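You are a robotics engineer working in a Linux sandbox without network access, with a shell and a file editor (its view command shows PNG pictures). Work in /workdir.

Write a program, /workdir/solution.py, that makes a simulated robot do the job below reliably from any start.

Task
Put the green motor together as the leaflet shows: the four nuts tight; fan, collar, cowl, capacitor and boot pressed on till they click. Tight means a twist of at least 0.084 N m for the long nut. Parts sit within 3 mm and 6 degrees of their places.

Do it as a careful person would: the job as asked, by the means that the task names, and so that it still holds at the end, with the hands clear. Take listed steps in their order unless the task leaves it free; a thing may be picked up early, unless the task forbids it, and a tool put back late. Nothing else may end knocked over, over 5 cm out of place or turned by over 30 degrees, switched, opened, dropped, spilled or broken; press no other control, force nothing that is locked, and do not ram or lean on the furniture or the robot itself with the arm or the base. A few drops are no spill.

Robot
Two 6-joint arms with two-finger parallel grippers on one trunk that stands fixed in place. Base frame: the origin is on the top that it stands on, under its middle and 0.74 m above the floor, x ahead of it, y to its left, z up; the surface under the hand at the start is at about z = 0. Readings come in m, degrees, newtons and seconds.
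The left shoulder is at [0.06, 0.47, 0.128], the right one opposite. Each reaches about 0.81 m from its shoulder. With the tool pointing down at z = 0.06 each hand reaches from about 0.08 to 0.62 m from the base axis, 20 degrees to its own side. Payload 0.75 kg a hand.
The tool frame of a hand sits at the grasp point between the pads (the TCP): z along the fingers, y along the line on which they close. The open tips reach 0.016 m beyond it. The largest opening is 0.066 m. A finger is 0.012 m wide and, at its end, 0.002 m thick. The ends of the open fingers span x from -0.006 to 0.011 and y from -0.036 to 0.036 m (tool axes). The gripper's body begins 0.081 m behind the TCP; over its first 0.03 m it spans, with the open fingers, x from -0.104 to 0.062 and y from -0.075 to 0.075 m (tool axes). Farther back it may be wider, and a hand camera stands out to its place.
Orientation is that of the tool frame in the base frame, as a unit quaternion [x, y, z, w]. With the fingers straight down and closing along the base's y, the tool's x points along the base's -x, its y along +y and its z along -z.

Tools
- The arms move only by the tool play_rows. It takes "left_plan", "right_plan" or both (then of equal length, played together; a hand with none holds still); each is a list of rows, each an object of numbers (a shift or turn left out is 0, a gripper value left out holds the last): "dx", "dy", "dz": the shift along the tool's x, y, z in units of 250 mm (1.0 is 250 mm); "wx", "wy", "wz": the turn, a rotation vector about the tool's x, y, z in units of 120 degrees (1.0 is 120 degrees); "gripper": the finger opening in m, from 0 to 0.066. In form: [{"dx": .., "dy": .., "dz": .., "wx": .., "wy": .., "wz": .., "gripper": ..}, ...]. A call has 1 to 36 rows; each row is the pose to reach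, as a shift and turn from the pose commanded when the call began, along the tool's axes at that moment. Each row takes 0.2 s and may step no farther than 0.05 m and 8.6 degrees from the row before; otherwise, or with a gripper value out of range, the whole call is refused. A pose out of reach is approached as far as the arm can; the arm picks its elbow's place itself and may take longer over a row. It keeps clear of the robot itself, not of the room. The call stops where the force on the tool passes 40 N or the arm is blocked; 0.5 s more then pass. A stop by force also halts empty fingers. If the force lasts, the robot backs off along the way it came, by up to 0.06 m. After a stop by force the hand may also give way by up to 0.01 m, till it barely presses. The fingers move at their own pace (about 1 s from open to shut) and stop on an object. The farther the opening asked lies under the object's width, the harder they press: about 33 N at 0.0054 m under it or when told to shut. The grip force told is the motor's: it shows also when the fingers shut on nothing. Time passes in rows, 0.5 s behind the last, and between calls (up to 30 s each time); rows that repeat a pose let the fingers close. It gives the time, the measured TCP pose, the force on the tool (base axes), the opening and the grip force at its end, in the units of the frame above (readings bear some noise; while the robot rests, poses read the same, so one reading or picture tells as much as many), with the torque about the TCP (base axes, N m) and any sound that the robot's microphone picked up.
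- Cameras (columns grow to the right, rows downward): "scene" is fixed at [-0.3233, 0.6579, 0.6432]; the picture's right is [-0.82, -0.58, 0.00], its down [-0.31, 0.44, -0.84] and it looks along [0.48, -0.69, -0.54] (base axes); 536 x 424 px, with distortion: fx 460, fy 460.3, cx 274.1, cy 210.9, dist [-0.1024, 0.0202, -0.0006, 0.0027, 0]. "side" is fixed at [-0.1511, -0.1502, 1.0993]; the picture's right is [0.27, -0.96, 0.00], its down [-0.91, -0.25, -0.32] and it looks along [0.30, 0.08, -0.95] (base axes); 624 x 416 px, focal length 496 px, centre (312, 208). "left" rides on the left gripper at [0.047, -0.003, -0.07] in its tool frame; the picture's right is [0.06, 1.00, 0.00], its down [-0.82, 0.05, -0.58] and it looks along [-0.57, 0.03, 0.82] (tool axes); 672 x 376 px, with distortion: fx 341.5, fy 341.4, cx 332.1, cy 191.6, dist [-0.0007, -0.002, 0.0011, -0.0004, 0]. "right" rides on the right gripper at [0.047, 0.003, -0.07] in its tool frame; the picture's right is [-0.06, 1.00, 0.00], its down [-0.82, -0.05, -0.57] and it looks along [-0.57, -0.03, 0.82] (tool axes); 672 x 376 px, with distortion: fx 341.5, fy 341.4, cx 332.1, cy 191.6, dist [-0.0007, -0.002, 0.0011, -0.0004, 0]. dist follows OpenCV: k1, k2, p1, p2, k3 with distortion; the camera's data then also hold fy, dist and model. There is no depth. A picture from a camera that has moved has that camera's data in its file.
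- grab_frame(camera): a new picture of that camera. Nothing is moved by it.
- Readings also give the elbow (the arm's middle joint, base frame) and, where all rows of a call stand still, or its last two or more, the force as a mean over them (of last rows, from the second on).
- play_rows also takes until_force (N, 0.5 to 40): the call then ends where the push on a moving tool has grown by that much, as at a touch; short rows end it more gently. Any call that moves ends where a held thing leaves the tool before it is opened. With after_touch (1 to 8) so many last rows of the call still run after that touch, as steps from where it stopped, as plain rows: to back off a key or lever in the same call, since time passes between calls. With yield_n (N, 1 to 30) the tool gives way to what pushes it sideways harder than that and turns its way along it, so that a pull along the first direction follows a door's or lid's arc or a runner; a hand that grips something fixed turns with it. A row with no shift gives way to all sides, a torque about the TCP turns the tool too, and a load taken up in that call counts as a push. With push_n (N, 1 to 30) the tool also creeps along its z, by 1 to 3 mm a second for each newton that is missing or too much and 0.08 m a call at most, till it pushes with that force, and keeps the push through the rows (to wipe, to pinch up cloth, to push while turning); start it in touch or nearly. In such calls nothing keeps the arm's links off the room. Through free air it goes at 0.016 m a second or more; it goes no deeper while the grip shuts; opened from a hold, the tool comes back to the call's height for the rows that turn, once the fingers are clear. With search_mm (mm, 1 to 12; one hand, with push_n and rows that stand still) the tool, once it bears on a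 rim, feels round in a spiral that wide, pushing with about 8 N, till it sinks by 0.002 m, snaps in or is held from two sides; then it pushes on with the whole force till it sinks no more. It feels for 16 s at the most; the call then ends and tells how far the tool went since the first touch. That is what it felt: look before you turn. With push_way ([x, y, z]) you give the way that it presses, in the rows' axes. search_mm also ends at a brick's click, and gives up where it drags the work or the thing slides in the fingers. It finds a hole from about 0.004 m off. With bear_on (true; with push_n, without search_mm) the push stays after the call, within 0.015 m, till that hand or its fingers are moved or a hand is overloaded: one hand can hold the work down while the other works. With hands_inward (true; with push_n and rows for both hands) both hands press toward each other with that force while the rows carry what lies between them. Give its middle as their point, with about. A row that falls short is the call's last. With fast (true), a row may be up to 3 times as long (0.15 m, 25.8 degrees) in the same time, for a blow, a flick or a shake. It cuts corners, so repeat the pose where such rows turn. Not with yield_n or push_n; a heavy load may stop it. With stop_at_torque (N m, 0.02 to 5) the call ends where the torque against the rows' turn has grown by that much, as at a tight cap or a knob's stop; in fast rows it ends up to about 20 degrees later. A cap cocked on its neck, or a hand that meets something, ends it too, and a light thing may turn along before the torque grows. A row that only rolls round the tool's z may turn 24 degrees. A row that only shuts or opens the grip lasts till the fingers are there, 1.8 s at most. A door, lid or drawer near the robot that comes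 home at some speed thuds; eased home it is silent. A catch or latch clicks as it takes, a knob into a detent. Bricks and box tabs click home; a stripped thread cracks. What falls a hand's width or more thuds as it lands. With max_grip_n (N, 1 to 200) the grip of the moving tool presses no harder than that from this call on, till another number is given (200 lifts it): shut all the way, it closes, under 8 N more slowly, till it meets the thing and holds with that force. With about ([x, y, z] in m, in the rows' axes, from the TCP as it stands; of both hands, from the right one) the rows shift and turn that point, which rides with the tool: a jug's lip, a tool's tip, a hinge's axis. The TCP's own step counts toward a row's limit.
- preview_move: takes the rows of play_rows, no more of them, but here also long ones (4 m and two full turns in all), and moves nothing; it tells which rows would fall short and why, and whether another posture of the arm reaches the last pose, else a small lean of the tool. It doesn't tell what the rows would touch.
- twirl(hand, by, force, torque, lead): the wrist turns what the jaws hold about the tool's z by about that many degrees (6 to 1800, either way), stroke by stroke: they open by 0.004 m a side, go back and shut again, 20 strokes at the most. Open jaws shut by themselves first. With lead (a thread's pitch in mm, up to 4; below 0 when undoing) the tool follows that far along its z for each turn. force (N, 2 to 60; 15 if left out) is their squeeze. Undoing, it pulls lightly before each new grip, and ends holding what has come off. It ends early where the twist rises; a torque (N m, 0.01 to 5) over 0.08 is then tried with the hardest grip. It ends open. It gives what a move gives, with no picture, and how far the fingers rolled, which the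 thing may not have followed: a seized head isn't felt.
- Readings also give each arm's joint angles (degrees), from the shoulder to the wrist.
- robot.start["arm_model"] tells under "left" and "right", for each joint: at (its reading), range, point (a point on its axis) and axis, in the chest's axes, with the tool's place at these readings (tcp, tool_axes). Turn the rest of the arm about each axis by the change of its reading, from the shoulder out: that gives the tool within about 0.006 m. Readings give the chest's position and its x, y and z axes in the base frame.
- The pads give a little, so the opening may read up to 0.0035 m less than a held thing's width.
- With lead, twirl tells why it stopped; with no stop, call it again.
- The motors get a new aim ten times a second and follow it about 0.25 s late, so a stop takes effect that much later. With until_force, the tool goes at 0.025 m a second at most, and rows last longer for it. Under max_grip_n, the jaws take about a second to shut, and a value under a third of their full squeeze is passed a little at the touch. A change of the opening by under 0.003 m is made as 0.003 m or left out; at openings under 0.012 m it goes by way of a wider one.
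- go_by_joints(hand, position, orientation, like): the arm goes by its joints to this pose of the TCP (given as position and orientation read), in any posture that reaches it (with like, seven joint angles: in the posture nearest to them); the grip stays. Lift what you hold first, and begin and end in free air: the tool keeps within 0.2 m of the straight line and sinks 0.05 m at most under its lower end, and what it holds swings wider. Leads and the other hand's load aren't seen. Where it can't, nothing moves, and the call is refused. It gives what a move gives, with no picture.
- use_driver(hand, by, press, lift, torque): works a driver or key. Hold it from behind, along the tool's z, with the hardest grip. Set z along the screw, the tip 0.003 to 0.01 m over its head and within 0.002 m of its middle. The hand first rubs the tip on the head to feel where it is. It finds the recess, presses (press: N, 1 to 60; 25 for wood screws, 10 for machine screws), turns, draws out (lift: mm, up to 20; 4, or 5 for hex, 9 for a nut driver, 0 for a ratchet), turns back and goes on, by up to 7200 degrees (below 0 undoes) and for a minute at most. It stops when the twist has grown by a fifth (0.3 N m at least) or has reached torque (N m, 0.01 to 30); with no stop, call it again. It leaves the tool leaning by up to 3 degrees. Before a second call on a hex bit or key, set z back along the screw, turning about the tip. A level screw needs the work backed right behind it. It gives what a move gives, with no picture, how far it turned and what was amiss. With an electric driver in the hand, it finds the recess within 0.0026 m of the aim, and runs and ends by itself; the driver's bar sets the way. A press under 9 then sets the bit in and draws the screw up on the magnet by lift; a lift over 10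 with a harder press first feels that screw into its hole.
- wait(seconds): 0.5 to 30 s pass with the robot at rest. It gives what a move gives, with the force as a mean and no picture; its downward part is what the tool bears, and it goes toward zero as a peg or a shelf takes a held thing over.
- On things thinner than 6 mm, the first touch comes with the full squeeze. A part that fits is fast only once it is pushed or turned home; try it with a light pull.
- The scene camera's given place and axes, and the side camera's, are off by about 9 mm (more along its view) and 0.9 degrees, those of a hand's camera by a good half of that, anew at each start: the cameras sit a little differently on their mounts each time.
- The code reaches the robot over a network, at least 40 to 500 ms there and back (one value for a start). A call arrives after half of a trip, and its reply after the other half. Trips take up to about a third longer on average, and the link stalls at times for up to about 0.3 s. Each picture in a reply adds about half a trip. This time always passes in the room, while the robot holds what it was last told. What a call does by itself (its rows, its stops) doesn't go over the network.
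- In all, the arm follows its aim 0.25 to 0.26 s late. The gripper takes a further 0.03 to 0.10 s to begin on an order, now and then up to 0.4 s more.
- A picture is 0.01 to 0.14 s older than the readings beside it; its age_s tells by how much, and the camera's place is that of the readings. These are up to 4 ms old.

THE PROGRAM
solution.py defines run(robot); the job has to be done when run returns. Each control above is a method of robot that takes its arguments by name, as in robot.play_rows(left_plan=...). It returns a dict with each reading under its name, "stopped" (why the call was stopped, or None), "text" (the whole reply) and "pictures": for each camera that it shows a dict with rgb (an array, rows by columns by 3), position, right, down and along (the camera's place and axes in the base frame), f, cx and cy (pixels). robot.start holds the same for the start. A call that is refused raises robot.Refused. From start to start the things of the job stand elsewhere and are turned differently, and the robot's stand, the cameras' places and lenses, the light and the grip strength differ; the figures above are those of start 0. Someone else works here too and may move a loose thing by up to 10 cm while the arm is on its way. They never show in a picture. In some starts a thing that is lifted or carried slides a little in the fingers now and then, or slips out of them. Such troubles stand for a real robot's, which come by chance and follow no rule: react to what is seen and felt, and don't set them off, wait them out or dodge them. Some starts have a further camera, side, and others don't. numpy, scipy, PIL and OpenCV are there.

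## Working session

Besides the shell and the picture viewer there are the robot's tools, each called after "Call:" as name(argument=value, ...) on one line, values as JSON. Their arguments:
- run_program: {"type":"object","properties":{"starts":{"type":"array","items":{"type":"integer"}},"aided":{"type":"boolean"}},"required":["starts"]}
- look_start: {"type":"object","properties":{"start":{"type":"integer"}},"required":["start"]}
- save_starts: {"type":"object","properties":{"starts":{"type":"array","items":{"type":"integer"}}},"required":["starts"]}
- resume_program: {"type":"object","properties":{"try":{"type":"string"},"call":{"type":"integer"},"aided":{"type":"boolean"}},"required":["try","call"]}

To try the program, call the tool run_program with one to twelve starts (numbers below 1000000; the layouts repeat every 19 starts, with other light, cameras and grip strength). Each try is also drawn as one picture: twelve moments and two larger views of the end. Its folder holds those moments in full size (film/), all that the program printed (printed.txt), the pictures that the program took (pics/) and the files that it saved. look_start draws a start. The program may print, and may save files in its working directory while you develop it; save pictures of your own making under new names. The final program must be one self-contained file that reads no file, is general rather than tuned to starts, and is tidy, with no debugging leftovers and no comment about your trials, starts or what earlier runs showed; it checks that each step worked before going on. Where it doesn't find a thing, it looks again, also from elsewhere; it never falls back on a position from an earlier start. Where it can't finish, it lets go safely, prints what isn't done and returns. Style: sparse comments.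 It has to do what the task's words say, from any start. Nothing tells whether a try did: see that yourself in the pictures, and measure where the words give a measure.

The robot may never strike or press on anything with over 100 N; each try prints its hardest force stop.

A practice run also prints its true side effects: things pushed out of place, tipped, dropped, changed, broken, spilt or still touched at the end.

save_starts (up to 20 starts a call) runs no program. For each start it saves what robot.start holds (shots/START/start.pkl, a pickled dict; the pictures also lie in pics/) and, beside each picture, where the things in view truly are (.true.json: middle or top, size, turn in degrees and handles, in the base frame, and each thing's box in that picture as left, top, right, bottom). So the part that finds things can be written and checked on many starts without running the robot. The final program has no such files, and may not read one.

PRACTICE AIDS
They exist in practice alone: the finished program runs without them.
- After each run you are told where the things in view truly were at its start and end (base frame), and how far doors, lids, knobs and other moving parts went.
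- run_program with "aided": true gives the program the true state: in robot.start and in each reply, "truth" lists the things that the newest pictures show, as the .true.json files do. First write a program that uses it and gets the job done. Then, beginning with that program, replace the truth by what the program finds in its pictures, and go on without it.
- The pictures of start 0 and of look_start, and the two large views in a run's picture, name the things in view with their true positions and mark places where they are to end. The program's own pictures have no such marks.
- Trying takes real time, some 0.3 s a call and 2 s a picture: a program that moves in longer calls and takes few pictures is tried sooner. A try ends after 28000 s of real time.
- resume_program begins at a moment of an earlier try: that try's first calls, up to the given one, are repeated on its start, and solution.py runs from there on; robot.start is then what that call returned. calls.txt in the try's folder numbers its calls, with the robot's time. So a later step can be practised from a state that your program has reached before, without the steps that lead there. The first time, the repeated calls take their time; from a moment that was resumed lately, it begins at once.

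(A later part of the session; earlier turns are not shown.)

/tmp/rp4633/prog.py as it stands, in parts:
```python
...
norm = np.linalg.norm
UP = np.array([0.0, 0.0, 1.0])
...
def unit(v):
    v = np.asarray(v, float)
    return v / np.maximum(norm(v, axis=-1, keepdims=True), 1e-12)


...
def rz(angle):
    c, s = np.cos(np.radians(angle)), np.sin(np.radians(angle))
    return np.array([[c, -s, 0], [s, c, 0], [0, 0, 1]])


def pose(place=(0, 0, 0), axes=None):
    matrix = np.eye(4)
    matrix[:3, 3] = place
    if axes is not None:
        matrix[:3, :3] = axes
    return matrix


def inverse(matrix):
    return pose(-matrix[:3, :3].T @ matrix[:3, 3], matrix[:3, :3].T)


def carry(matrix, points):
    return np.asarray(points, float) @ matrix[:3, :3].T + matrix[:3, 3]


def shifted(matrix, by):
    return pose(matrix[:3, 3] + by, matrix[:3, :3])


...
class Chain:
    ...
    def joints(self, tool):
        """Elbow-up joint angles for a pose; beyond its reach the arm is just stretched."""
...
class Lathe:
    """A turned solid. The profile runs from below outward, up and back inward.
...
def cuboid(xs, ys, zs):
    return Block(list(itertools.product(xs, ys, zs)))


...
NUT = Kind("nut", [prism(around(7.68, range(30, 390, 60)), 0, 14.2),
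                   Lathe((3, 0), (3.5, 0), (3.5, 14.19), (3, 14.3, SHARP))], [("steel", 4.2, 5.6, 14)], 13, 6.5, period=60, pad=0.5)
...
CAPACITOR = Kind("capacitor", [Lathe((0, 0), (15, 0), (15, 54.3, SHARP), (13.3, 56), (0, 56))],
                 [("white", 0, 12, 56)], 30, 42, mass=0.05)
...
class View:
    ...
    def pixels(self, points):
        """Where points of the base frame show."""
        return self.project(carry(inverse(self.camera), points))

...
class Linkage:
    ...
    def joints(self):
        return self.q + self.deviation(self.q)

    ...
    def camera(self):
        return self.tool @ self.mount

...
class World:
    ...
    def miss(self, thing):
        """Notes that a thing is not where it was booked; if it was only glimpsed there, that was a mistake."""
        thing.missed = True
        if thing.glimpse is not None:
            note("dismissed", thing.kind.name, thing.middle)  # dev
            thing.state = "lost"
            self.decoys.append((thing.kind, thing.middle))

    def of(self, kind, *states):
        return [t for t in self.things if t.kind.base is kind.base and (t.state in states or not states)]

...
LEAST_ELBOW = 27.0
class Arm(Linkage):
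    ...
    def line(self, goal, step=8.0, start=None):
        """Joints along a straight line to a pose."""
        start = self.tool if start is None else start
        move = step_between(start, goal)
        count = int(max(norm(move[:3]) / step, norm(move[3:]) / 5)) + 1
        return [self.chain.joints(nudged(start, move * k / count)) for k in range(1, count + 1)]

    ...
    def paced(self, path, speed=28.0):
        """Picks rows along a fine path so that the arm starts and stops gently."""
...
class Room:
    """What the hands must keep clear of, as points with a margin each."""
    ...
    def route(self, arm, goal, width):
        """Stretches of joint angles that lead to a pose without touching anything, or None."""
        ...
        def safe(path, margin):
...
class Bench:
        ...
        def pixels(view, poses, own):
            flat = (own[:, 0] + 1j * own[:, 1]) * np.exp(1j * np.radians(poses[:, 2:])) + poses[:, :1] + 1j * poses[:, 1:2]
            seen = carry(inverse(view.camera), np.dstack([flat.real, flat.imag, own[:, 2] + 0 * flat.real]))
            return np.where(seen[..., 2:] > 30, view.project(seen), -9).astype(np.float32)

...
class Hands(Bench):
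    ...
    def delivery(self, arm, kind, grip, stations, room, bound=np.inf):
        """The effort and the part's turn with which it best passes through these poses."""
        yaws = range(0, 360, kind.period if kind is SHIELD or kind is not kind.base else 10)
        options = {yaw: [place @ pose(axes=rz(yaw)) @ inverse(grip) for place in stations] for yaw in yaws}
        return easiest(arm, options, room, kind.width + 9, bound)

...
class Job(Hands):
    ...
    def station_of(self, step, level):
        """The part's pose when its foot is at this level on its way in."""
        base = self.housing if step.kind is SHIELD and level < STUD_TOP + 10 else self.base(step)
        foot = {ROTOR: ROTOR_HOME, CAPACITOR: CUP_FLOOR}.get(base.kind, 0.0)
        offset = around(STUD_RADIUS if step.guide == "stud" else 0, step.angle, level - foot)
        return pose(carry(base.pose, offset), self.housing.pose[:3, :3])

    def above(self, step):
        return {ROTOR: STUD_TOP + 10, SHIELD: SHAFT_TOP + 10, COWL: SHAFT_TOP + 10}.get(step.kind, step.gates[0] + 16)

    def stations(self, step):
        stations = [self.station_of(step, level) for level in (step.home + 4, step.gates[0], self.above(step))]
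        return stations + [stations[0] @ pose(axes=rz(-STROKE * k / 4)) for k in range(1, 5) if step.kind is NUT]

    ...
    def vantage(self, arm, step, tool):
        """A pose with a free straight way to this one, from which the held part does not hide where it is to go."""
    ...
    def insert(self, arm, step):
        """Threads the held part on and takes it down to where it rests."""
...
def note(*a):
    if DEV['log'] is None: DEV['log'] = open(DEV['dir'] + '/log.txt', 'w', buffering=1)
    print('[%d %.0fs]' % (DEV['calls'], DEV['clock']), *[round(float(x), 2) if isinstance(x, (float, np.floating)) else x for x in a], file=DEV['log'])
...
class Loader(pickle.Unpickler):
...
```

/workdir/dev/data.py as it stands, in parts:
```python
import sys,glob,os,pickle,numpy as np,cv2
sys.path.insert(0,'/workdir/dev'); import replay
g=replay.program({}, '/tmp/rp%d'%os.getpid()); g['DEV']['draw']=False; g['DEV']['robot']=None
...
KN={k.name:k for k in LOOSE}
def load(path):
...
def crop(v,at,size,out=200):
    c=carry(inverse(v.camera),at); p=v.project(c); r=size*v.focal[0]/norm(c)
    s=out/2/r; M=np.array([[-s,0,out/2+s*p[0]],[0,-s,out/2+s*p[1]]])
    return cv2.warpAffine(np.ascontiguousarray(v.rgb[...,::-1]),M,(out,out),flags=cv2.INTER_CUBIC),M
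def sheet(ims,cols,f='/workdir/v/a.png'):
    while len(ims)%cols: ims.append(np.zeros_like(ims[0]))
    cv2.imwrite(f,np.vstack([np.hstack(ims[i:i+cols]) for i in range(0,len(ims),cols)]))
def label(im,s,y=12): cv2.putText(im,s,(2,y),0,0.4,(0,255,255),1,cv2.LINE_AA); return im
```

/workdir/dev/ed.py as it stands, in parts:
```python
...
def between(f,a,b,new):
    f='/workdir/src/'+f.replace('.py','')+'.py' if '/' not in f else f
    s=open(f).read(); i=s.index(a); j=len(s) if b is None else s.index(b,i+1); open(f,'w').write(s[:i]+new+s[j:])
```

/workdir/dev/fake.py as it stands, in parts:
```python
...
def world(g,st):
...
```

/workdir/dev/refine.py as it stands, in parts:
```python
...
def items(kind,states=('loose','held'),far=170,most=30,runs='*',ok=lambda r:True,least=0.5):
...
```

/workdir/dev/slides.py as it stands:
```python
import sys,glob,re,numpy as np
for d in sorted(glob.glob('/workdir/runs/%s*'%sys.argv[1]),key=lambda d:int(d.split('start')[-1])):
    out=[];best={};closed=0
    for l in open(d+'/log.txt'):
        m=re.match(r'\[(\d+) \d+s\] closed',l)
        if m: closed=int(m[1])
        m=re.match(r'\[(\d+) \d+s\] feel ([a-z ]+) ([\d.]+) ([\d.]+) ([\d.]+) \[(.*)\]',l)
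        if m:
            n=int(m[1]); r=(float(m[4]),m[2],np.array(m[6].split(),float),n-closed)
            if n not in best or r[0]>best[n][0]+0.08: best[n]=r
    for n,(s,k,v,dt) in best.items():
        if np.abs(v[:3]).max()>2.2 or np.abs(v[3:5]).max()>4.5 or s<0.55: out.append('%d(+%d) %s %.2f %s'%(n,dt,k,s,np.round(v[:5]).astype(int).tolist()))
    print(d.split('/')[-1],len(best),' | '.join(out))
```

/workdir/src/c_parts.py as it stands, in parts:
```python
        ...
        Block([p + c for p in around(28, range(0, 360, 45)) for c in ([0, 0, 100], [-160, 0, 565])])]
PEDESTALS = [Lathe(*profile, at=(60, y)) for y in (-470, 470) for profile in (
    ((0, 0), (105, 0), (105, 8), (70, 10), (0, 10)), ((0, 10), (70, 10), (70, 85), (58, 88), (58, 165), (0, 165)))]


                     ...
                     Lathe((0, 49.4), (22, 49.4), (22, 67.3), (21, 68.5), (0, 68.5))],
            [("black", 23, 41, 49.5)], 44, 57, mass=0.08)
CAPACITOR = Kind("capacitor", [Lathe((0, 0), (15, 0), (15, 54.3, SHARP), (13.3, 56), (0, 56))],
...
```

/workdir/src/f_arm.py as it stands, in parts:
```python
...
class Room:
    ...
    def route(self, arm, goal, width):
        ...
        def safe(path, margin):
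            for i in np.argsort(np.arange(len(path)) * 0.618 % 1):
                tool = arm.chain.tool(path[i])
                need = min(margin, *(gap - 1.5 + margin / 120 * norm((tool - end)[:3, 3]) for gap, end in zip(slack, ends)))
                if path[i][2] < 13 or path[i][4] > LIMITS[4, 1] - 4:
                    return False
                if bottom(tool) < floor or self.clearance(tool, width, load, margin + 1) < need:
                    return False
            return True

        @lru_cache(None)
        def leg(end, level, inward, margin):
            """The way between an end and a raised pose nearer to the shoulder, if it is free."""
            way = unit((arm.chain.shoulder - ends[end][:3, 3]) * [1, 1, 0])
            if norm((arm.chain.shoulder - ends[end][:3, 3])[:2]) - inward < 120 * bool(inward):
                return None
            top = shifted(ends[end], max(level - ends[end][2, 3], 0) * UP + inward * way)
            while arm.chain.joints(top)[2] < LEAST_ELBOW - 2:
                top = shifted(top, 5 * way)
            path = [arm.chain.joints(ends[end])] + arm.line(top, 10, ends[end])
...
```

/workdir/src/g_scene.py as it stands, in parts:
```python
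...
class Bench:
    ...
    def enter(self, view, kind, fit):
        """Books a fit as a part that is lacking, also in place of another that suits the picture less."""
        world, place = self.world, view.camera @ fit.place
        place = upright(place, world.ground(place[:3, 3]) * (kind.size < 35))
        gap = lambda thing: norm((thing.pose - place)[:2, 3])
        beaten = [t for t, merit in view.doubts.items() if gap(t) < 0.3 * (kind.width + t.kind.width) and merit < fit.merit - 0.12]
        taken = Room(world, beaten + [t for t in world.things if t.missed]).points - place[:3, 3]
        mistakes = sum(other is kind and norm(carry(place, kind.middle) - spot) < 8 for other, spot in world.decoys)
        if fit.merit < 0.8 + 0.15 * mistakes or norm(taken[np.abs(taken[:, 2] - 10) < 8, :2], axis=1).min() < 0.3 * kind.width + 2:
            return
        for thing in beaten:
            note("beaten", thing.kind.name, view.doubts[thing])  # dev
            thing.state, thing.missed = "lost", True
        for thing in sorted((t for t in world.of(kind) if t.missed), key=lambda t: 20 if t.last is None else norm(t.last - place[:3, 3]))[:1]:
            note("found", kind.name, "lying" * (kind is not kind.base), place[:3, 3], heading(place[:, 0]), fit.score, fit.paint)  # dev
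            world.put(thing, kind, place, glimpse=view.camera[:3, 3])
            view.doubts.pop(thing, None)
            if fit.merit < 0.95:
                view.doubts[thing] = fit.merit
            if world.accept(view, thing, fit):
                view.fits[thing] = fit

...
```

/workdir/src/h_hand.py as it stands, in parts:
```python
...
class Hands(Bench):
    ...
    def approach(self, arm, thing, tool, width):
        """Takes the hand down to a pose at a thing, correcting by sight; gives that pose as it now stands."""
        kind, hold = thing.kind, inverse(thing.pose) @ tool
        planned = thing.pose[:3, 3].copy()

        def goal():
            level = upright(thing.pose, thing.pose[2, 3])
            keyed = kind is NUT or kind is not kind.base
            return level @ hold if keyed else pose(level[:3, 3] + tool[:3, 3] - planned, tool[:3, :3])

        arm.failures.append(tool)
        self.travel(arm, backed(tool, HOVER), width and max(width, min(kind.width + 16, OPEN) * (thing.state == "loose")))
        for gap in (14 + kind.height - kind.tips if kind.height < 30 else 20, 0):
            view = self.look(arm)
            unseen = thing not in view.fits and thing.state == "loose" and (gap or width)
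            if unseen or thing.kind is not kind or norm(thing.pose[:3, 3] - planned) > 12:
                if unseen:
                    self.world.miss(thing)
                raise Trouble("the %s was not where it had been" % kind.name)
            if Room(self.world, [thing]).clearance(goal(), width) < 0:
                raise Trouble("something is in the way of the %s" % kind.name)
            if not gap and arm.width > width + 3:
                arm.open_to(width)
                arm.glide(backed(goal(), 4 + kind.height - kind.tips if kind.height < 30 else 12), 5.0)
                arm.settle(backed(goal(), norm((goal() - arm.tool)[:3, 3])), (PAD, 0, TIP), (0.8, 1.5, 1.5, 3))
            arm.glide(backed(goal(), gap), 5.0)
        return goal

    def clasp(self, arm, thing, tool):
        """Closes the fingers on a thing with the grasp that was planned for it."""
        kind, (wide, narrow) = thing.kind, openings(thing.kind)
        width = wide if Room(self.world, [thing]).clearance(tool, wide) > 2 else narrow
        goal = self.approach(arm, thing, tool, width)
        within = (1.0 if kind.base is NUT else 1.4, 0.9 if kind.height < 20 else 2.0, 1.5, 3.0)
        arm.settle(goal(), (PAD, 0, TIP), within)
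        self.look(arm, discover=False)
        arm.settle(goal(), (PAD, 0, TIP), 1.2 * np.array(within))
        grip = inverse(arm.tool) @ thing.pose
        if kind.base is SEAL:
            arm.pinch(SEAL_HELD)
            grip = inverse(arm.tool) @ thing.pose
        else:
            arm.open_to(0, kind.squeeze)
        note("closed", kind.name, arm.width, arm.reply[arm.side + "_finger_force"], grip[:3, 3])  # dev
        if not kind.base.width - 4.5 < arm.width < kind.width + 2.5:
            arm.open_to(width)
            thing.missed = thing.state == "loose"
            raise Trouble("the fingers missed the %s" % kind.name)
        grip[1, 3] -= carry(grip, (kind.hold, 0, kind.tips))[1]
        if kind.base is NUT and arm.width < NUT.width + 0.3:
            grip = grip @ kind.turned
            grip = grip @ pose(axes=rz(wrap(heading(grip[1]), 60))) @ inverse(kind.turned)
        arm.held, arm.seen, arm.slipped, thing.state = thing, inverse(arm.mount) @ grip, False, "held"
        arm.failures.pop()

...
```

```bash
cd /workdir; for r in 018 019 020 022; do python dev/slides.py $r | grep "(" | cut -c1-330; done
```

```text
018_start0 61 65(+4) slinger 0.93 [-1, 1, -3, 1, 1] | 122(+4) end shield 0.42 [5, -6, -7, -12, -11] | 125(+7) end shield 0.44 [5, -6, -7, -11, -11] | 127(+9) end shield 0.76 [0, 0, 3, -4, 0] | 562(+2) dust seal 0.70 [-1, 5, -2, 2, 1] | 564(+4) dust seal 0.76 [-1, 5, -3, 1, 1] | 567(+7) dust seal 0.76 [-1, 5, -3, 1, 1] | 572(+12)
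018_start3 59 35(+2) rotor 0.74 [2, -3, 0, -1, -1] | 452(+5) dust seal 0.57 [1, 1, -3, 0, -1] | 455(+8) dust seal 0.64 [0, 1, -3, 0, -1] | 478(+4) dust seal 0.50 [0, 1, -2, 0, -1] | 481(+7) dust seal 0.46 [1, 1, -2, 0, 0] | 485(+11) dust seal 0.46 [0, 1, -2, 0, 0] | 487(+13) dust seal 0.54 [0, 1, -1, -1, 0] | 489(+15) dust seal 
018_start6 87 481(+2) dust seal 0.49 [-1, 1, 0, 1, 0] | 484(+5) dust seal 0.51 [0, 2, -3, 1, 0] | 486(+7) dust seal 0.48 [0, 2, -3, 0, 0] | 500(+2) dust seal 0.65 [0, 2, -2, 1, 0] | 502(+4) dust seal 0.63 [1, 2, -3, 1, 0] | 505(+7) dust seal 0.64 [1, 2, -3, 0, 0] | 509(+11) dust seal 0.62 [1, 2, -3, 0, 0] | 512(+14) dust seal 0.
019_start2 42 35(+2) rotor 0.79 [2, 0, 1, 0, -1]
019_start9 81 35(+2) rotor 0.85 [1, -4, 0, -1, -1]
019_start10 85 836(+12) collar 0.87 [0, 2, -6, 3, 1]
020_start13 1 35(+2) rotor 0.86 [2, -4, 1, -2, -1]
020_start16 5 35(+2) rotor 0.69 [-2, -2, 1, -1, 1] | 52(+2) rotor 0.74 [-2, -1, 1, 0, 1]
020_start17 1 41(+2) rotor 0.82 [1, -4, 0, -2, 0]
020_start19 4 37(+2) rotor 0.81 [1, -2, 0, -1, 0]
020_start21 4 35(+2) rotor 0.77 [-3, -2, 0, -1, 1]
022_start26 91 1168(+12) dust seal 0.64 [0, 1, 1, 8, 0] | 1396(+12) collar 0.78 [0, 3, -6, 5, -1]
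022_start27 83 931(+2) boot 0.92 [1, 2, 1, 1, 0]
022_start28 81 773(+2) boot 0.91 [0, 3, 1, 1, 0]
022_start29 76 806(+12) dust seal 0.73 [0, 0, 1, 6, -4]
022_start30 84 35(+2) rotor 0.86 [-3, -1, 0, -1, 1]
022_start31 83 39(+2) rotor 0.79 [-5, -2, 1, -1, 2]
022_start32 84 696(+4) cowl 0.70 [0, 0, -7, 0, -1]
022_start33 89 600(+15) dust seal 0.79 [0, 0, 1, 9, 0] | 649(+4) fan 0.77 [0, 0, -2, 0, 0]
022_start34 76 1271(+13) dust seal 0.64 [0, 1, 1, 17, 3] | 1468(+12) collar 0.80 [1, 2, -4, 5, -3]
022_start35 83 35(+2) rotor 0.80 [-2, -2, 1, -1, 1]
022_start36 81 35(+2) rotor 0.78 [2, -2, 1, -1, -1]
022_start37 81 42(+2) rotor 0.73 [-2, -2, 1, -1, 1]
```

```bash
cd /workdir; cp -r src /tmp/src_before_c10; cat > /tmp/e1.py <<'E'
import sys; sys.path.insert(0,'/workdir/dev'); from ed import *
sub('h_hand','unseen = thing not in view.fits and thing.state == "loose" and (gap or width)','unseen = thing not in view.fits and thing.state != "placed" and (gap or width)')
sub('h_hand','''            thing.missed = thing.state == "loose"
''','''            if thing.state != "placed":
                self.world.miss(thing)
''')
sub('c_parts','''PEDESTALS = [Lathe(*profile, at=(60, y)) for y in (-470, 470) for profile in (
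    ((0, 0), (105, 0), (105, 8), (70, 10), (0, 10)), ((0, 10), (70, 10), (70, 85), (58, 88), (58, 165), (0, 165)))]
''','''PEDESTALS = [solid for y in (-470, 470) for solid in (
    Lathe((0, 0), (105, 0), (105, 8), (70, 10), (0, 10), at=(60, y)),
    Lathe((0, 10), (70, 10), (70, 85), (58, 88), (58, 165), (0, 165), at=(60, y)),
    cuboid((-140, 0), (y - 52, y + 52), (0, 70)))]
''')
sub('c_parts','[("black", 23, 41, 49.5)], 44, 57,','[("black", 23, 41, 49.5)], 44, 54,')
sub('g_scene','''        if fit.merit < 0.8 + 0.15 * mistakes or norm(''','''        sight = view.camera[:3, 3] - carry(place, kind.middle)
        if unit(sight)[2] < 0.5 or kind.size * view.focal[0] / norm(sight) < (8 if kind is kind.base else 10):
            return
        if fit.merit < 0.8 + 0.15 * mistakes or norm(''')
between('f_arm','        @lru_cache(None)\n        def leg',None,'''        def through(*tools):
            return [arm.chain.joints(tools[0])] + [q for a, b in zip(tools, tools[1:]) for q in arm.line(b, 10, a)]

        @lru_cache(None)
        def leg(end, level, inward, margin):
            """The way between an end and a raised pose nearer to the shoulder, if it is free."""
            start = ends[end]
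            home, rise = (arm.chain.shoulder - start[:3, 3]) * [1, 1, 0], max(level - start[2, 3], 0)
            if norm(home) - inward < 120 * bool(inward):
                return None
            top = shifted(start, rise * UP + inward * unit(home))
            while arm.chain.joints(top)[2] < LEAST_ELBOW - 2:
                top = shifted(top, 5 * unit(home))
            paths = (through(start, shifted(start, first * UP), top) for first in (0, 20, 35, 55) if first <= rise)
            return next((path for path in paths if safe(path, margin)), None)

        def lowered(across):
            """The way out and across for a load, which is raised no sooner than it has to be."""
            tools = [arm.chain.tool(q) for q in across]
            drops = [tools[0][2, 3] - ends[0][2, 3]]
            for tool in tools:
                tries = np.arange(drops[-1], 0, -10)
                drops.append(next((by for by in tries if safe([arm.chain.joints(shifted(tool, -by * UP))], 22)), 0))
            low, by = [tools[-1]], 0
            for tool, most in zip(tools[-2::-1], drops[-2::-1]):
                by = min(most, by + 2 * norm((tool - low[0])[:2, 3]))
                low.insert(0, shifted(tool, -by * UP))
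            return through(ends[0], low[0]), through(*low)

        levels = min(end[2, 3] for end in ends) + np.array([0, 30, 60, 90, 120, 150, 190, 230, 270])
        options = itertools.product(levels[levels < 380], *[(0, 70, 140, 210)] * 2, (18, 10, 5))
        for level, a, b, margin in sorted(options, key=lambda o: o[0] + 0.6 * (o[1] + o[2]) - 40 * o[3]):
            out, back = leg(0, level, a, margin), leg(1, level, b, margin)
            if out and back:
                across = list(np.linspace(out[-1], back[-1], int(np.abs(back[-1] - out[-1]).max() / 1.5) + 2))
                if safe(across, margin):
                    note("route", level, a, b, margin, slack)  # dev
                    if load and safe(sum(low := lowered(across), []), margin):
                        out, across = low
                    return [path for path in (out, across, back[::-1]) if np.abs(path[-1] - path[0]).max() > 0.3]
        return None
''')
sub('f_arm','''            for i in np.argsort(np.arange(len(path)) * 0.618 % 1):
                tool = arm.chain.tool(path[i])
''','''            if np.abs(np.diff(path, axis=0)).max(initial=0) > 45:
                return False
            for i in np.argsort(np.arange(len(path)) * 0.618 % 1):
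                tool = arm.chain.tool(path[i])
''')
E
python /tmp/e1.py; python --version; cat > /tmp/t1.py <<'E'
import sys,time; sys.path.insert(0,'/workdir/dev')
from data import *
for f in ('/tmp/at_022_start30_229.pkl','/tmp/at_022_start34_329.pkl'):
    b=Loader(open(f,'rb')).load(); arm=b.right; arm.clears_body=lambda t:True
    step=next(s for s in b.steps if not s.done)
    print(arm.held and arm.held.kind.name, arm.tool[:3,3], arm.joints)
    cost,yaw=b.delivery(arm,NUT,arm.grip,b.stations(step),Room(b.world))
    tool=b.station_of(step,b.above(step))@pose(axes=rz(yaw))@inverse(arm.grip)
    goal=b.vantage(arm,step,tool); t=time.time()
    r=Room(b.world).route(arm,goal,arm.width); print(time.time()-t, goal[:3,3])
    for s in r or []:
        print(np.array([arm.chain.tool(q)[:3,3] for q in arm.paced(s)]).round().astype(int).tolist())
E
OMP_NUM_THREADS=1 python /tmp/t1.py
```

```text
Python 3.13.15
nut [176.57  97.06  55.24] [ 78.56  54.91  34.47  -0.5   90.84 -20.12]
0.5788917541503906 [ 88.57 -54.98 164.2 ]
[[177, 97, 64], [176, 95, 80], [174, 86, 104], [172, 76, 127], [170, 67, 151], [168, 57, 175], [166, 48, 198], [164, 38, 222], [163, 32, 237], [162, 28, 245]]
[[156, 25, 247], [144, 16, 251], [127, 1, 253], [113, -17, 252], [100, -36, 250], [92, -48, 247], [89, -55, 245]]
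[[89, -55, 236], [89, -55, 218], [89, -55, 191], [89, -55, 173], [89, -55, 164]]
nut [ 23.5  111.7   61.83] [ 93.54  54.68  33.67   0.14  90.63 -32.9 ]
3.6182212829589844 [ 139.27 -102.81  163.6 ]
```

```bash
cd /workdir; cat > /tmp/e2.py <<'E'
import sys; sys.path.insert(0,'/workdir/dev'); from ed import *
sub('f_arm','''        def leg(end, level, inward, margin):
            """The way between an end and a raised pose nearer to the shoulder, if it is free."""''','''        def leg(end, level, aside, margin):
            """The way between an end and a raised pose, nearer to the shoulder or farther ahead, if it is free."""''')
sub('f_arm','''            start = ends[end]
''','''            start, (inward, ahead) = ends[end], aside
''')
sub('f_arm','top = shifted(start, rise * UP + inward * unit(home))','top = shifted(start, inward * unit(home) + (ahead, 0, rise))')
sub('f_arm','''        options = itertools.product(levels[levels < 380], *[(0, 70, 140, 210)] * 2, (18, 10, 5))
        for level, a, b, margin in sorted(options, key=lambda o: o[0] + 0.6 * (o[1] + o[2]) - 40 * o[3]):''','''        asides = ((0, 0), (70, 0), (140, 0), (210, 0), (0, 100))
        options = itertools.product(levels[levels < 380], asides, asides, (18, 10, 5))
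        for level, a, b, margin in sorted(options, key=lambda o: o[0] + 0.6 * sum(o[1] + o[2]) - 40 * o[3]):''')
E
python /tmp/e2.py; OMP_NUM_THREADS=1 python /tmp/t1.py
```

```text
nut [176.57  97.06  55.24] [ 78.56  54.91  34.47  -0.5   90.84 -20.12]
0.8471071720123291 [ 88.57 -54.98 164.2 ]
[[177, 97, 64], [176, 95, 80], [174, 86, 104], [172, 76, 127], [170, 67, 151], [168, 57, 175], [166, 48, 198], [164, 38, 222], [163, 32, 237], [162, 28, 245]]
[[156, 25, 247], [144, 16, 251], [127, 1, 253], [113, -17, 252], [100, -36, 250], [92, -48, 247], [89, -55, 245]]
[[89, -55, 236], [89, -55, 218], [89, -55, 191], [89, -55, 173], [89, -55, 164]]
nut [ 23.5  111.7   61.83] [ 93.54  54.68  33.67   0.14  90.63 -32.9 ]
2.207442283630371 [ 139.27 -102.81  163.6 ]
[[32, 111, 62], [49, 110, 62], [74, 109, 62], [99, 108, 62], [115, 107, 62], [124, 107, 62]]
[[125, 101, 69], [128, 90, 83], [132, 69, 100], [134, 46, 115], [135, 22, 127], [136, 8, 149], [136, -9, 166], [135, -36, 172], [134, -63, 174], [132, -91, 175], [130, -118, 173], [128, -145, 169], [126, -162, 166], [124, -171, 164]]
[[126, -164, 164], [129, -148, 164], [134, -126, 164], [138, -110, 164], [139, -103, 164]]
```

```bash
cd /workdir; cat > /tmp/t2.py <<'E'
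import sys,time; sys.path.insert(0,'/workdir/dev')
from data import *
idx=pickle.load(open('data/index.pkl','rb'))
import collections
groups=collections.defaultdict(list)
for f,z,held,lack,parts in idx:
    for name,at,tilt,foot,dist in parts:
        if (tilt>135 and name in('slinger','capacitor','fan','end shield','cowl','boot')) or (name in ('rotor','cowl') and 20<tilt<=135) : groups[name,tilt>135].append((dist,f,at,tilt,foot))
ims=[]
for (name,inv),L in groups.items():
    L.sort(key=lambda r:r[0]); print(name,inv,len(L),sorted({(r[1].split('/')[-2],tuple(np.round(r[2]).astype(int).tolist()),r[3]) for r in L})[:8])
    seen=set(); n=0
    for dist,f,at,tilt,foot in L[::max(1,len(L)//4)][:4 if name!='rotor' else 8]:
        b,v,tr=load(f); im,_=crop(v,np.array(at),KN[name].size*1.35,260); ims.append(label(im,'%s %s d%d t%d'%(name[:5],f[-16:-4],dist,tilt)))
sheet(ims,6)
E
OMP_NUM_THREADS=1 python /tmp/t2.py
```

```text
rotor False 8 [('020_start13', (188, 213, 30), 79), ('020_start17', (171, 89, 71), 60), ('020_start25', (254, 276, 22), 90)]
slinger True 62 [('021_start13', (106, 226, 4), 180), ('021_start16', (125, 298, 4), 180), ('021_start18', (-62, 151, 4), 180), ('021_start18', (-23, 300, 4), 180), ('021_start20', (46, 177, 4), 180), ('021_start20', (54, 176, 4), 180), ('021_start20', (64, 183, 4), 180), ('021_start21', (65, 109, 4), 180)]
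capacitor True 20 [('021_start13', (191, -182, 28), 180), ('021_start13', (191, -181, 28), 180)]
cowl True 1 [('021_start13', (388, -330, 34), 180)]
fan True 7 [('021_start20', (91, -99, 11), 180)]
end shield True 4 [('021_start20', (245, 248, 12), 180)]
```

View /workdir/v/a.png

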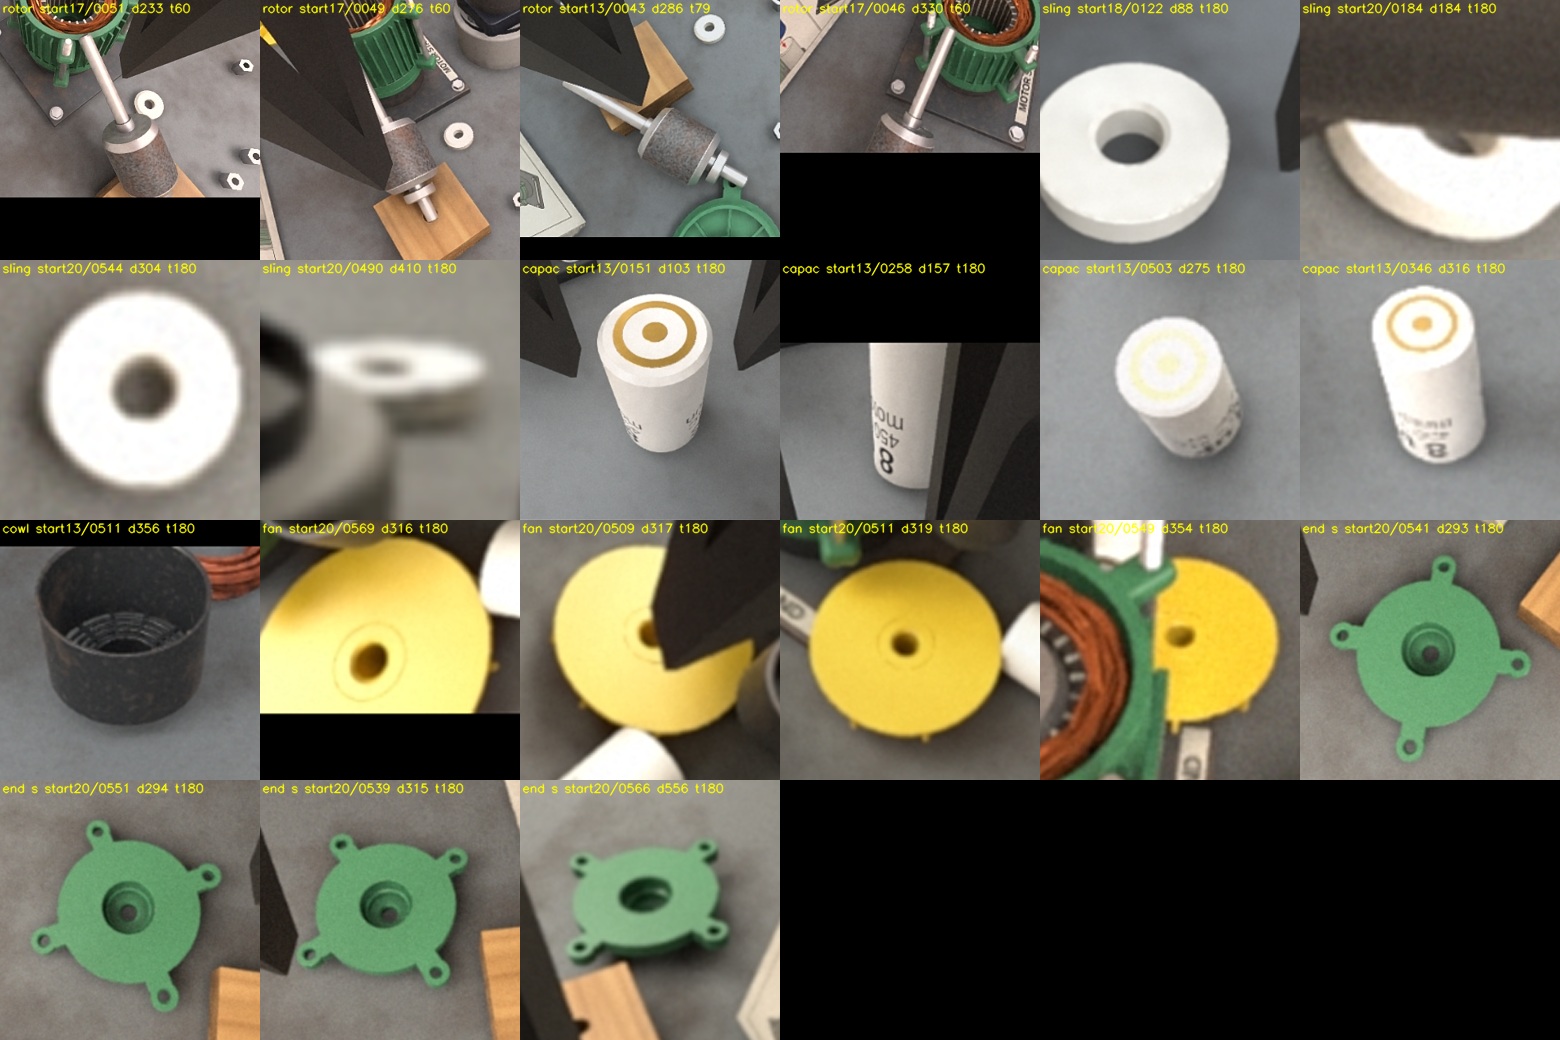

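```bash
cd /workdir; grep -H "truth.*tilt 1[5-8][0-9]" runs/01[6-9]*/log.txt runs/022*/log.txt | cut -c1-170 | head -20; python dev/drops.py 021 | grep "nut\|spacer\|collar\|seal\|bearing\|slinger" | cut -c1-150 | sort -k2,2 | awk '{$1="";print}' | cut -c1-110 | head -100
```

```text
 RESULT nut not even taken
 RESULT collar not even taken
 RESULT slinger not even taken
 TROUBLE the nut was not where it had been
 TROUBLE the nut is out of reach
 TROUBLE the dust seal was not where it had been
 TROUBLE the dust seal has slipped out of the fingers
 TROUBLE the nut was not where it had been
 TROUBLE the dust seal has slipped out of the fingers
 TROUBLE the fingers missed the dust seal
 TROUBLE the dust seal has slipped out of the fingers
 TROUBLE the slinger is out of reach
 bearing [47, 77, 214] [([46, 75, 4], -73.0, 0)] OK s
 bearing [-2, 157, 216] [([-13, 125, 4], 34.0, 180)] OK s
 bearing [113, 74, 191] [([107, 92, 4], -90.0, 0)] FAIL T:earing is out of reach
 bearing [97, 42, 222] [([-1182, -984, -727], 71.0, 90)] FAIL s T:earing is out of reach
 bearing [-11, 145, 263] [([-104, 188, 4], 163.0, 180)] OK
 bearing [43, 152, 224] [([-24, 164, 4], 105.0, 0)] FAIL T:earing is out of reach
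 bearing [16, 167, 44] [([4, 141, 4], -59.0, 0)] OK s
 bearing [37, 96, 225] [] OK s
 bearing [84, 69, 198] [] OK s
 bearing [93, 226, 72] [([96, 179, 4], -99.0, 0)] OK
 collar [20, -279, 80] [] OK stand
 collar [32, -130, 225] [([12, -160, 5], -128.0, 0)] OK s
 collar [155, -143, 190] [([247, -112, 9], -3.0, 90)] OK stand
 collar [90, -130, 196] [([23, -185, 5], -49.0, 180)] OK s
 collar [36, -143, 209] [] OK s
 collar [53, -284, 130] [] OK
 collar [105, -50, 206] [([-45, -97, 5], -17.0, 180)] OK s
 collar [13, -350, 170] [([7, -352, 9], -47.0, 90)] FAIL T:collar is out of reach
 collar [118, -267, 164] [([66, -295, 9], -57.0, 90)] OK sstand
 dust seal [81, -67, 200] [] FAIL ss T:t seal is out of reach
 dust seal [130, -220, 146] [([133, -221, 4], -91.0, 0)] OK
 dust seal [8, -260, 140] [([32, -185, 10], 24.0, 90)] OK drag stand T: not where it had been
 dust seal [73, -240, 164] [([71, -274, 4], -80.0, 0)] OK s
 dust seal [182, -313, 101] [] OK
 dust seal [111, -260, 106] [] OK
 dust seal [-8, -267, 110] [([-20, -225, 4], -82.0, 0)] OK
 dust seal [33, -281, 64] [([39, -266, 4], 101.0, 0)] OK
 dust seal [36, -161, 199] [([101, -138, 4], -18.0, 0)] OK s
 dust seal [8, -195, 162] [] OK ss
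 nut [25, 279, 59] [([18, 293, 7], -61.0, 0)] OK
 nut [106, 97, 252] [([-43, 296, 7], 161.0, 90)] OK
 nut [117, 254, 135] [([118, 254, 7], -39.0, 0)] OK
 nut [317, 360, 118] [([321, 341, 7], 1.0, 90)] OK stand
 nut [147, -59, 142] [([131, -38, 15], -80.0, 0)] FAIL T:the nut was not found
 nut [94, 48, 193] [([103, 45, 7], -133.0, 90)] FAIL s T:he nut is out of reach
 nut [77, 217, 167] [([81, 240, 7], -60.0, 0)] FAIL T:he nut is out of reach
 nut [-14, 216, 268] [([-20, 224, 7], -77.0, 0)] OK s
 nut [169, 59, 213] [([161, 99, 7], 76.0, 0)] OK s
 nut [132, 37, 146] [] FAIL T:he nut is out of reach
 nut [195, 10, 244] [([73, 69, 7], -17.0, 180)] FAIL T:he nut is out of reach
 nut [18, 247, 98] [([18, 251, 7], -107.0, 0)] OK
 nut [107, -39, 201] [([134, 0, 105], -143.0, 71)] FAIL T:he nut is out of reach
 nut [78, 111, 156] [] OK
 nut [95, 82, 142] [] OK s
 nut [9, 144, 50] [] OK
 nut [-10, 215, 41] [([-39, 230, 7], -109.0, 90)] OK stand
 nut [232, -140, 154] [([238, -147, 7], 44.0, 0)] OK
 nut [83, 228, 142] [([-43, 296, 7], 161.0, 90)] FAIL T:he nut is out of reach
 nut [123, 124, 145] [([104, 159, 7], -90.0, 0)] FAIL T:he nut is out of reach
 nut [87, 95, 136] [([73, 69, 7], -18.0, 180)] OK
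 nut [94, 111, 151] [([89, 128, 7], 1.0, 0)] FAIL T:he nut is out of reach
 nut [94, 41, 140] [([84, 79, 7], -43.0, 0)] OK s
 nut [-14, 241, 137] [([-24, 266, 7], -100.0, 0)] OK
 nut [200, 152, 147] [([185, 197, 7], -48.0, 0)] FAIL T:he nut is out of reach
 nut [156, 220, 46] [([158, 231, 7], -54.0, 0)] OK
 nut [86, -144, 157] [([103, 45, 7], -133.0, 90)] OK
 nut [56, 291, 63] [([49, 309, 7], -121.0, 0)] OK
 nut [134, 158, 83] [([115, 204, 7], 68.0, 0)] FAIL T:he nut is out of reach
 slinger [-17, 195, 205] [([-62, 151, 4], 5.0, 180)] OK
 slinger [135, 76, 201] [([64, 183, 4], -169.0, 180)] OK s
 slinger [136, -13, 198] [([75, 41, 4], -100.0, 0)] FAIL T:linger is out of reach
 slinger [118, 131, 216] [] OK sssss
 slinger [84, 118, 179] [([65, 111, 15], 53.0, 87)] FAIL T:linger is out of reach
 slinger [74, 185, 72] [([71, 163, 4], -103.0, 0)] FAIL T:linger is out of reach
 slinger [116, 88, 117] [([130, 88, 4], -105.0, 0)] FAIL T:linger is out of reach
 slinger [106, 132, 179] [([106, 226, 4], 113.0, 180)] FAIL T:linger is out of reach
 slinger [130, 134, 178] [([110, 178, 4], -75.0, 0)] FAIL T:linger is out of reach
 spacer [181, -226, 164] [] OK
 spacer [49, -198, 190] [([43, -239, 8], -53.0, 90)] OK sstand
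 spacer [74, -97, 210] [([152, 1134, -732], 7.0, 90)] FAIL ssssss T:e spacer was not found
 spacer [52, -206, 161] [([72, -271, 4], -138.0, 180)] OK s
 spacer [14, -275, 106] [] OK stand
 spacer [-15, -310, 71] [([-20, -289, 4], -117.0, 0)] OK s
 spacer [114, -92, 206] [] OK s T: not where it had been ss
 spacer [9, -243, 166] [] OK s
 spacer [58, -113, 228] [([31, -147, 4], -99.0, 0)] OK drag T: not where it had been ssssss
 spacer [-1, -253, 166] [([-66, -263, 8], 6.0, 90)] OK stand
```

```bash
cd /workdir; for d in runs/021*; do echo "$(basename $d): $(grep -c 'out of reach' $d/log.txt) $(grep 'out of reach' $d/log.txt | sed 's/\[\([0-9]*\).*the \(.*\) is out.*/\1:\2/' | tr '\n' ' ')"; done; f=$(grep -l "DROP slinger.*\[ *7[34].*18[45]" runs/021*/log.txt); echo $f; grep -n "DROP slinger" -A14 $f | cut -c1-220
```

```text
021_start13: 3 103:slinger 284:bearing 372:nut 
021_start15: 2 121:slinger 197:nut 
021_start16: 2 166:capacitor 204:nut 
021_start17: 2 79:nut 99:slinger 
021_start18: 0 
021_start19: 3 85:nut 85:slinger 1064:collar 
021_start20: 2 305:bearing 443:nut 
021_start21: 3 89:nut 153:slinger 273:bearing 
021_start22: 3 73:nut 104:slinger 365:nut 
021_start23: 4 70:nut 85:slinger 139:nut 308:dust seal 
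runs/021_start23/log.txt
140:[79 184s] DROP slinger row 2 19 at [ 74.21 185.37  72.39]
141-[80 187s] ===== fell slinger cpu 56 real 533
142-[84 191s] found slinger lying [ 76.4  -13.48   6.2 ] -1.42 0.98 1.0
143-[84 191s] view 84 left ousing 0.91/0.2/0.2 | block 0.88/0.8/1.0 | linger 0.10/0.8/0.4 | earing 0.93/1.0/1.0 | nut 0.87/1.0/1.0 | boot 0.94/1.0/1.0 | nut 0.74/0.9/0.8 | nut 0.81/0.9/0.7
144-[85 191s] FELL slinger [([71, 163, 4], -103.0, 0)]
145-[85 191s] TROUBLE the slinger is out of reach 
146-[85 191s] RESULT slinger False None
147-[85 191s] ===== capacitor cpu 67 real 576
148-[86 191s] plan capacitor right 0.78 [ 289.96 -182.92   -0.03] tilt 0.21 [ 51.71  10.71 110.23  -0.22  59.14 -27.42]
149-[86 191s] route 102.96 0 0 18 [30.0, np.float64(25.802223205566406)]
150-[88 206s] view 88 right acitor 0.89/1.0/1.0 s18 | fan 0.87/0.8/0.9
151-[90 208s] view 90 right acitor 0.89/1.0/1.0 | fan 0.85/0.7/1.0
152-[91 211s] settle 0 [ 0.04 -0.84  0.97 -0.03 -0.29  0.1 ]
153-[92 211s] view 92 right acitor 0.92/1.0/1.0 | fan 0.88/0.5/1.0
154-[92 211s] settle 0 [-0.05 -0.4   1.24  0.02 -0.32  0.11]
```

```bash
cd /workdir; cat > /tmp/t3.py <<'E'
import sys,time; sys.path.insert(0,'/workdir/dev')
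from data import *
idx=pickle.load(open('data/index.pkl','rb'))
def ortho(v,at,z,r,n=330):
    s=np.linspace(-r,r,n); P=np.dstack(np.meshgrid(at[0]+s,at[1]+s,z)).reshape(n,n,3)
    px=v.pixels(P).astype(np.float32); im=cv2.remap(np.ascontiguousarray(v.rgb[...,::-1]),px,None,cv2.INTER_CUBIC)
    for k in range(-r,r+1,5 if r<30 else 10): 
        c=int((k+r)/(2*r)*(n-1)); cv2.line(im,(c,n//2-3),(c,n//2+3),(0,0,255),1)
    return im
ims=[]
b,v,tr=load('021_start13/0151'); t=b.world.of(CAPACITOR)[0]; print(t.pose[:3,3],t.state); ims.append(ortho(v,t.pose[:3,3],56,20))
b,v,tr=load('021_start13/0511'); at=[t['at'] for t in tr if t['name']=='cowl'][0]; ims.append(crop(v,at,80,330)[0])
for name,want in (('capacitor',0),('capacitor',90),('boot',0),('slinger',0),('cowl',0)):
    L=sorted([(dist,f,at) for f,z,held,lack,parts in idx for n,at,tilt,foot,dist in parts if n==name and abs(tilt-want)<5 and at[2]<40 and not held],key=lambda r:r[0])
    for dist,f,at in (L[3],L[12]):
        b,v,tr=load(f); im,_=crop(v,np.array(at),KN[name].size*1.35,330); ims.append(label(im,'%s %s d%d'%(name[:5],f[-16:-4],dist)))
sheet(ims,4)
E
OMP_NUM_THREADS=1 python /tmp/t3.py
```

```text
[ 194.93 -180.04   -0.01] loose
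```

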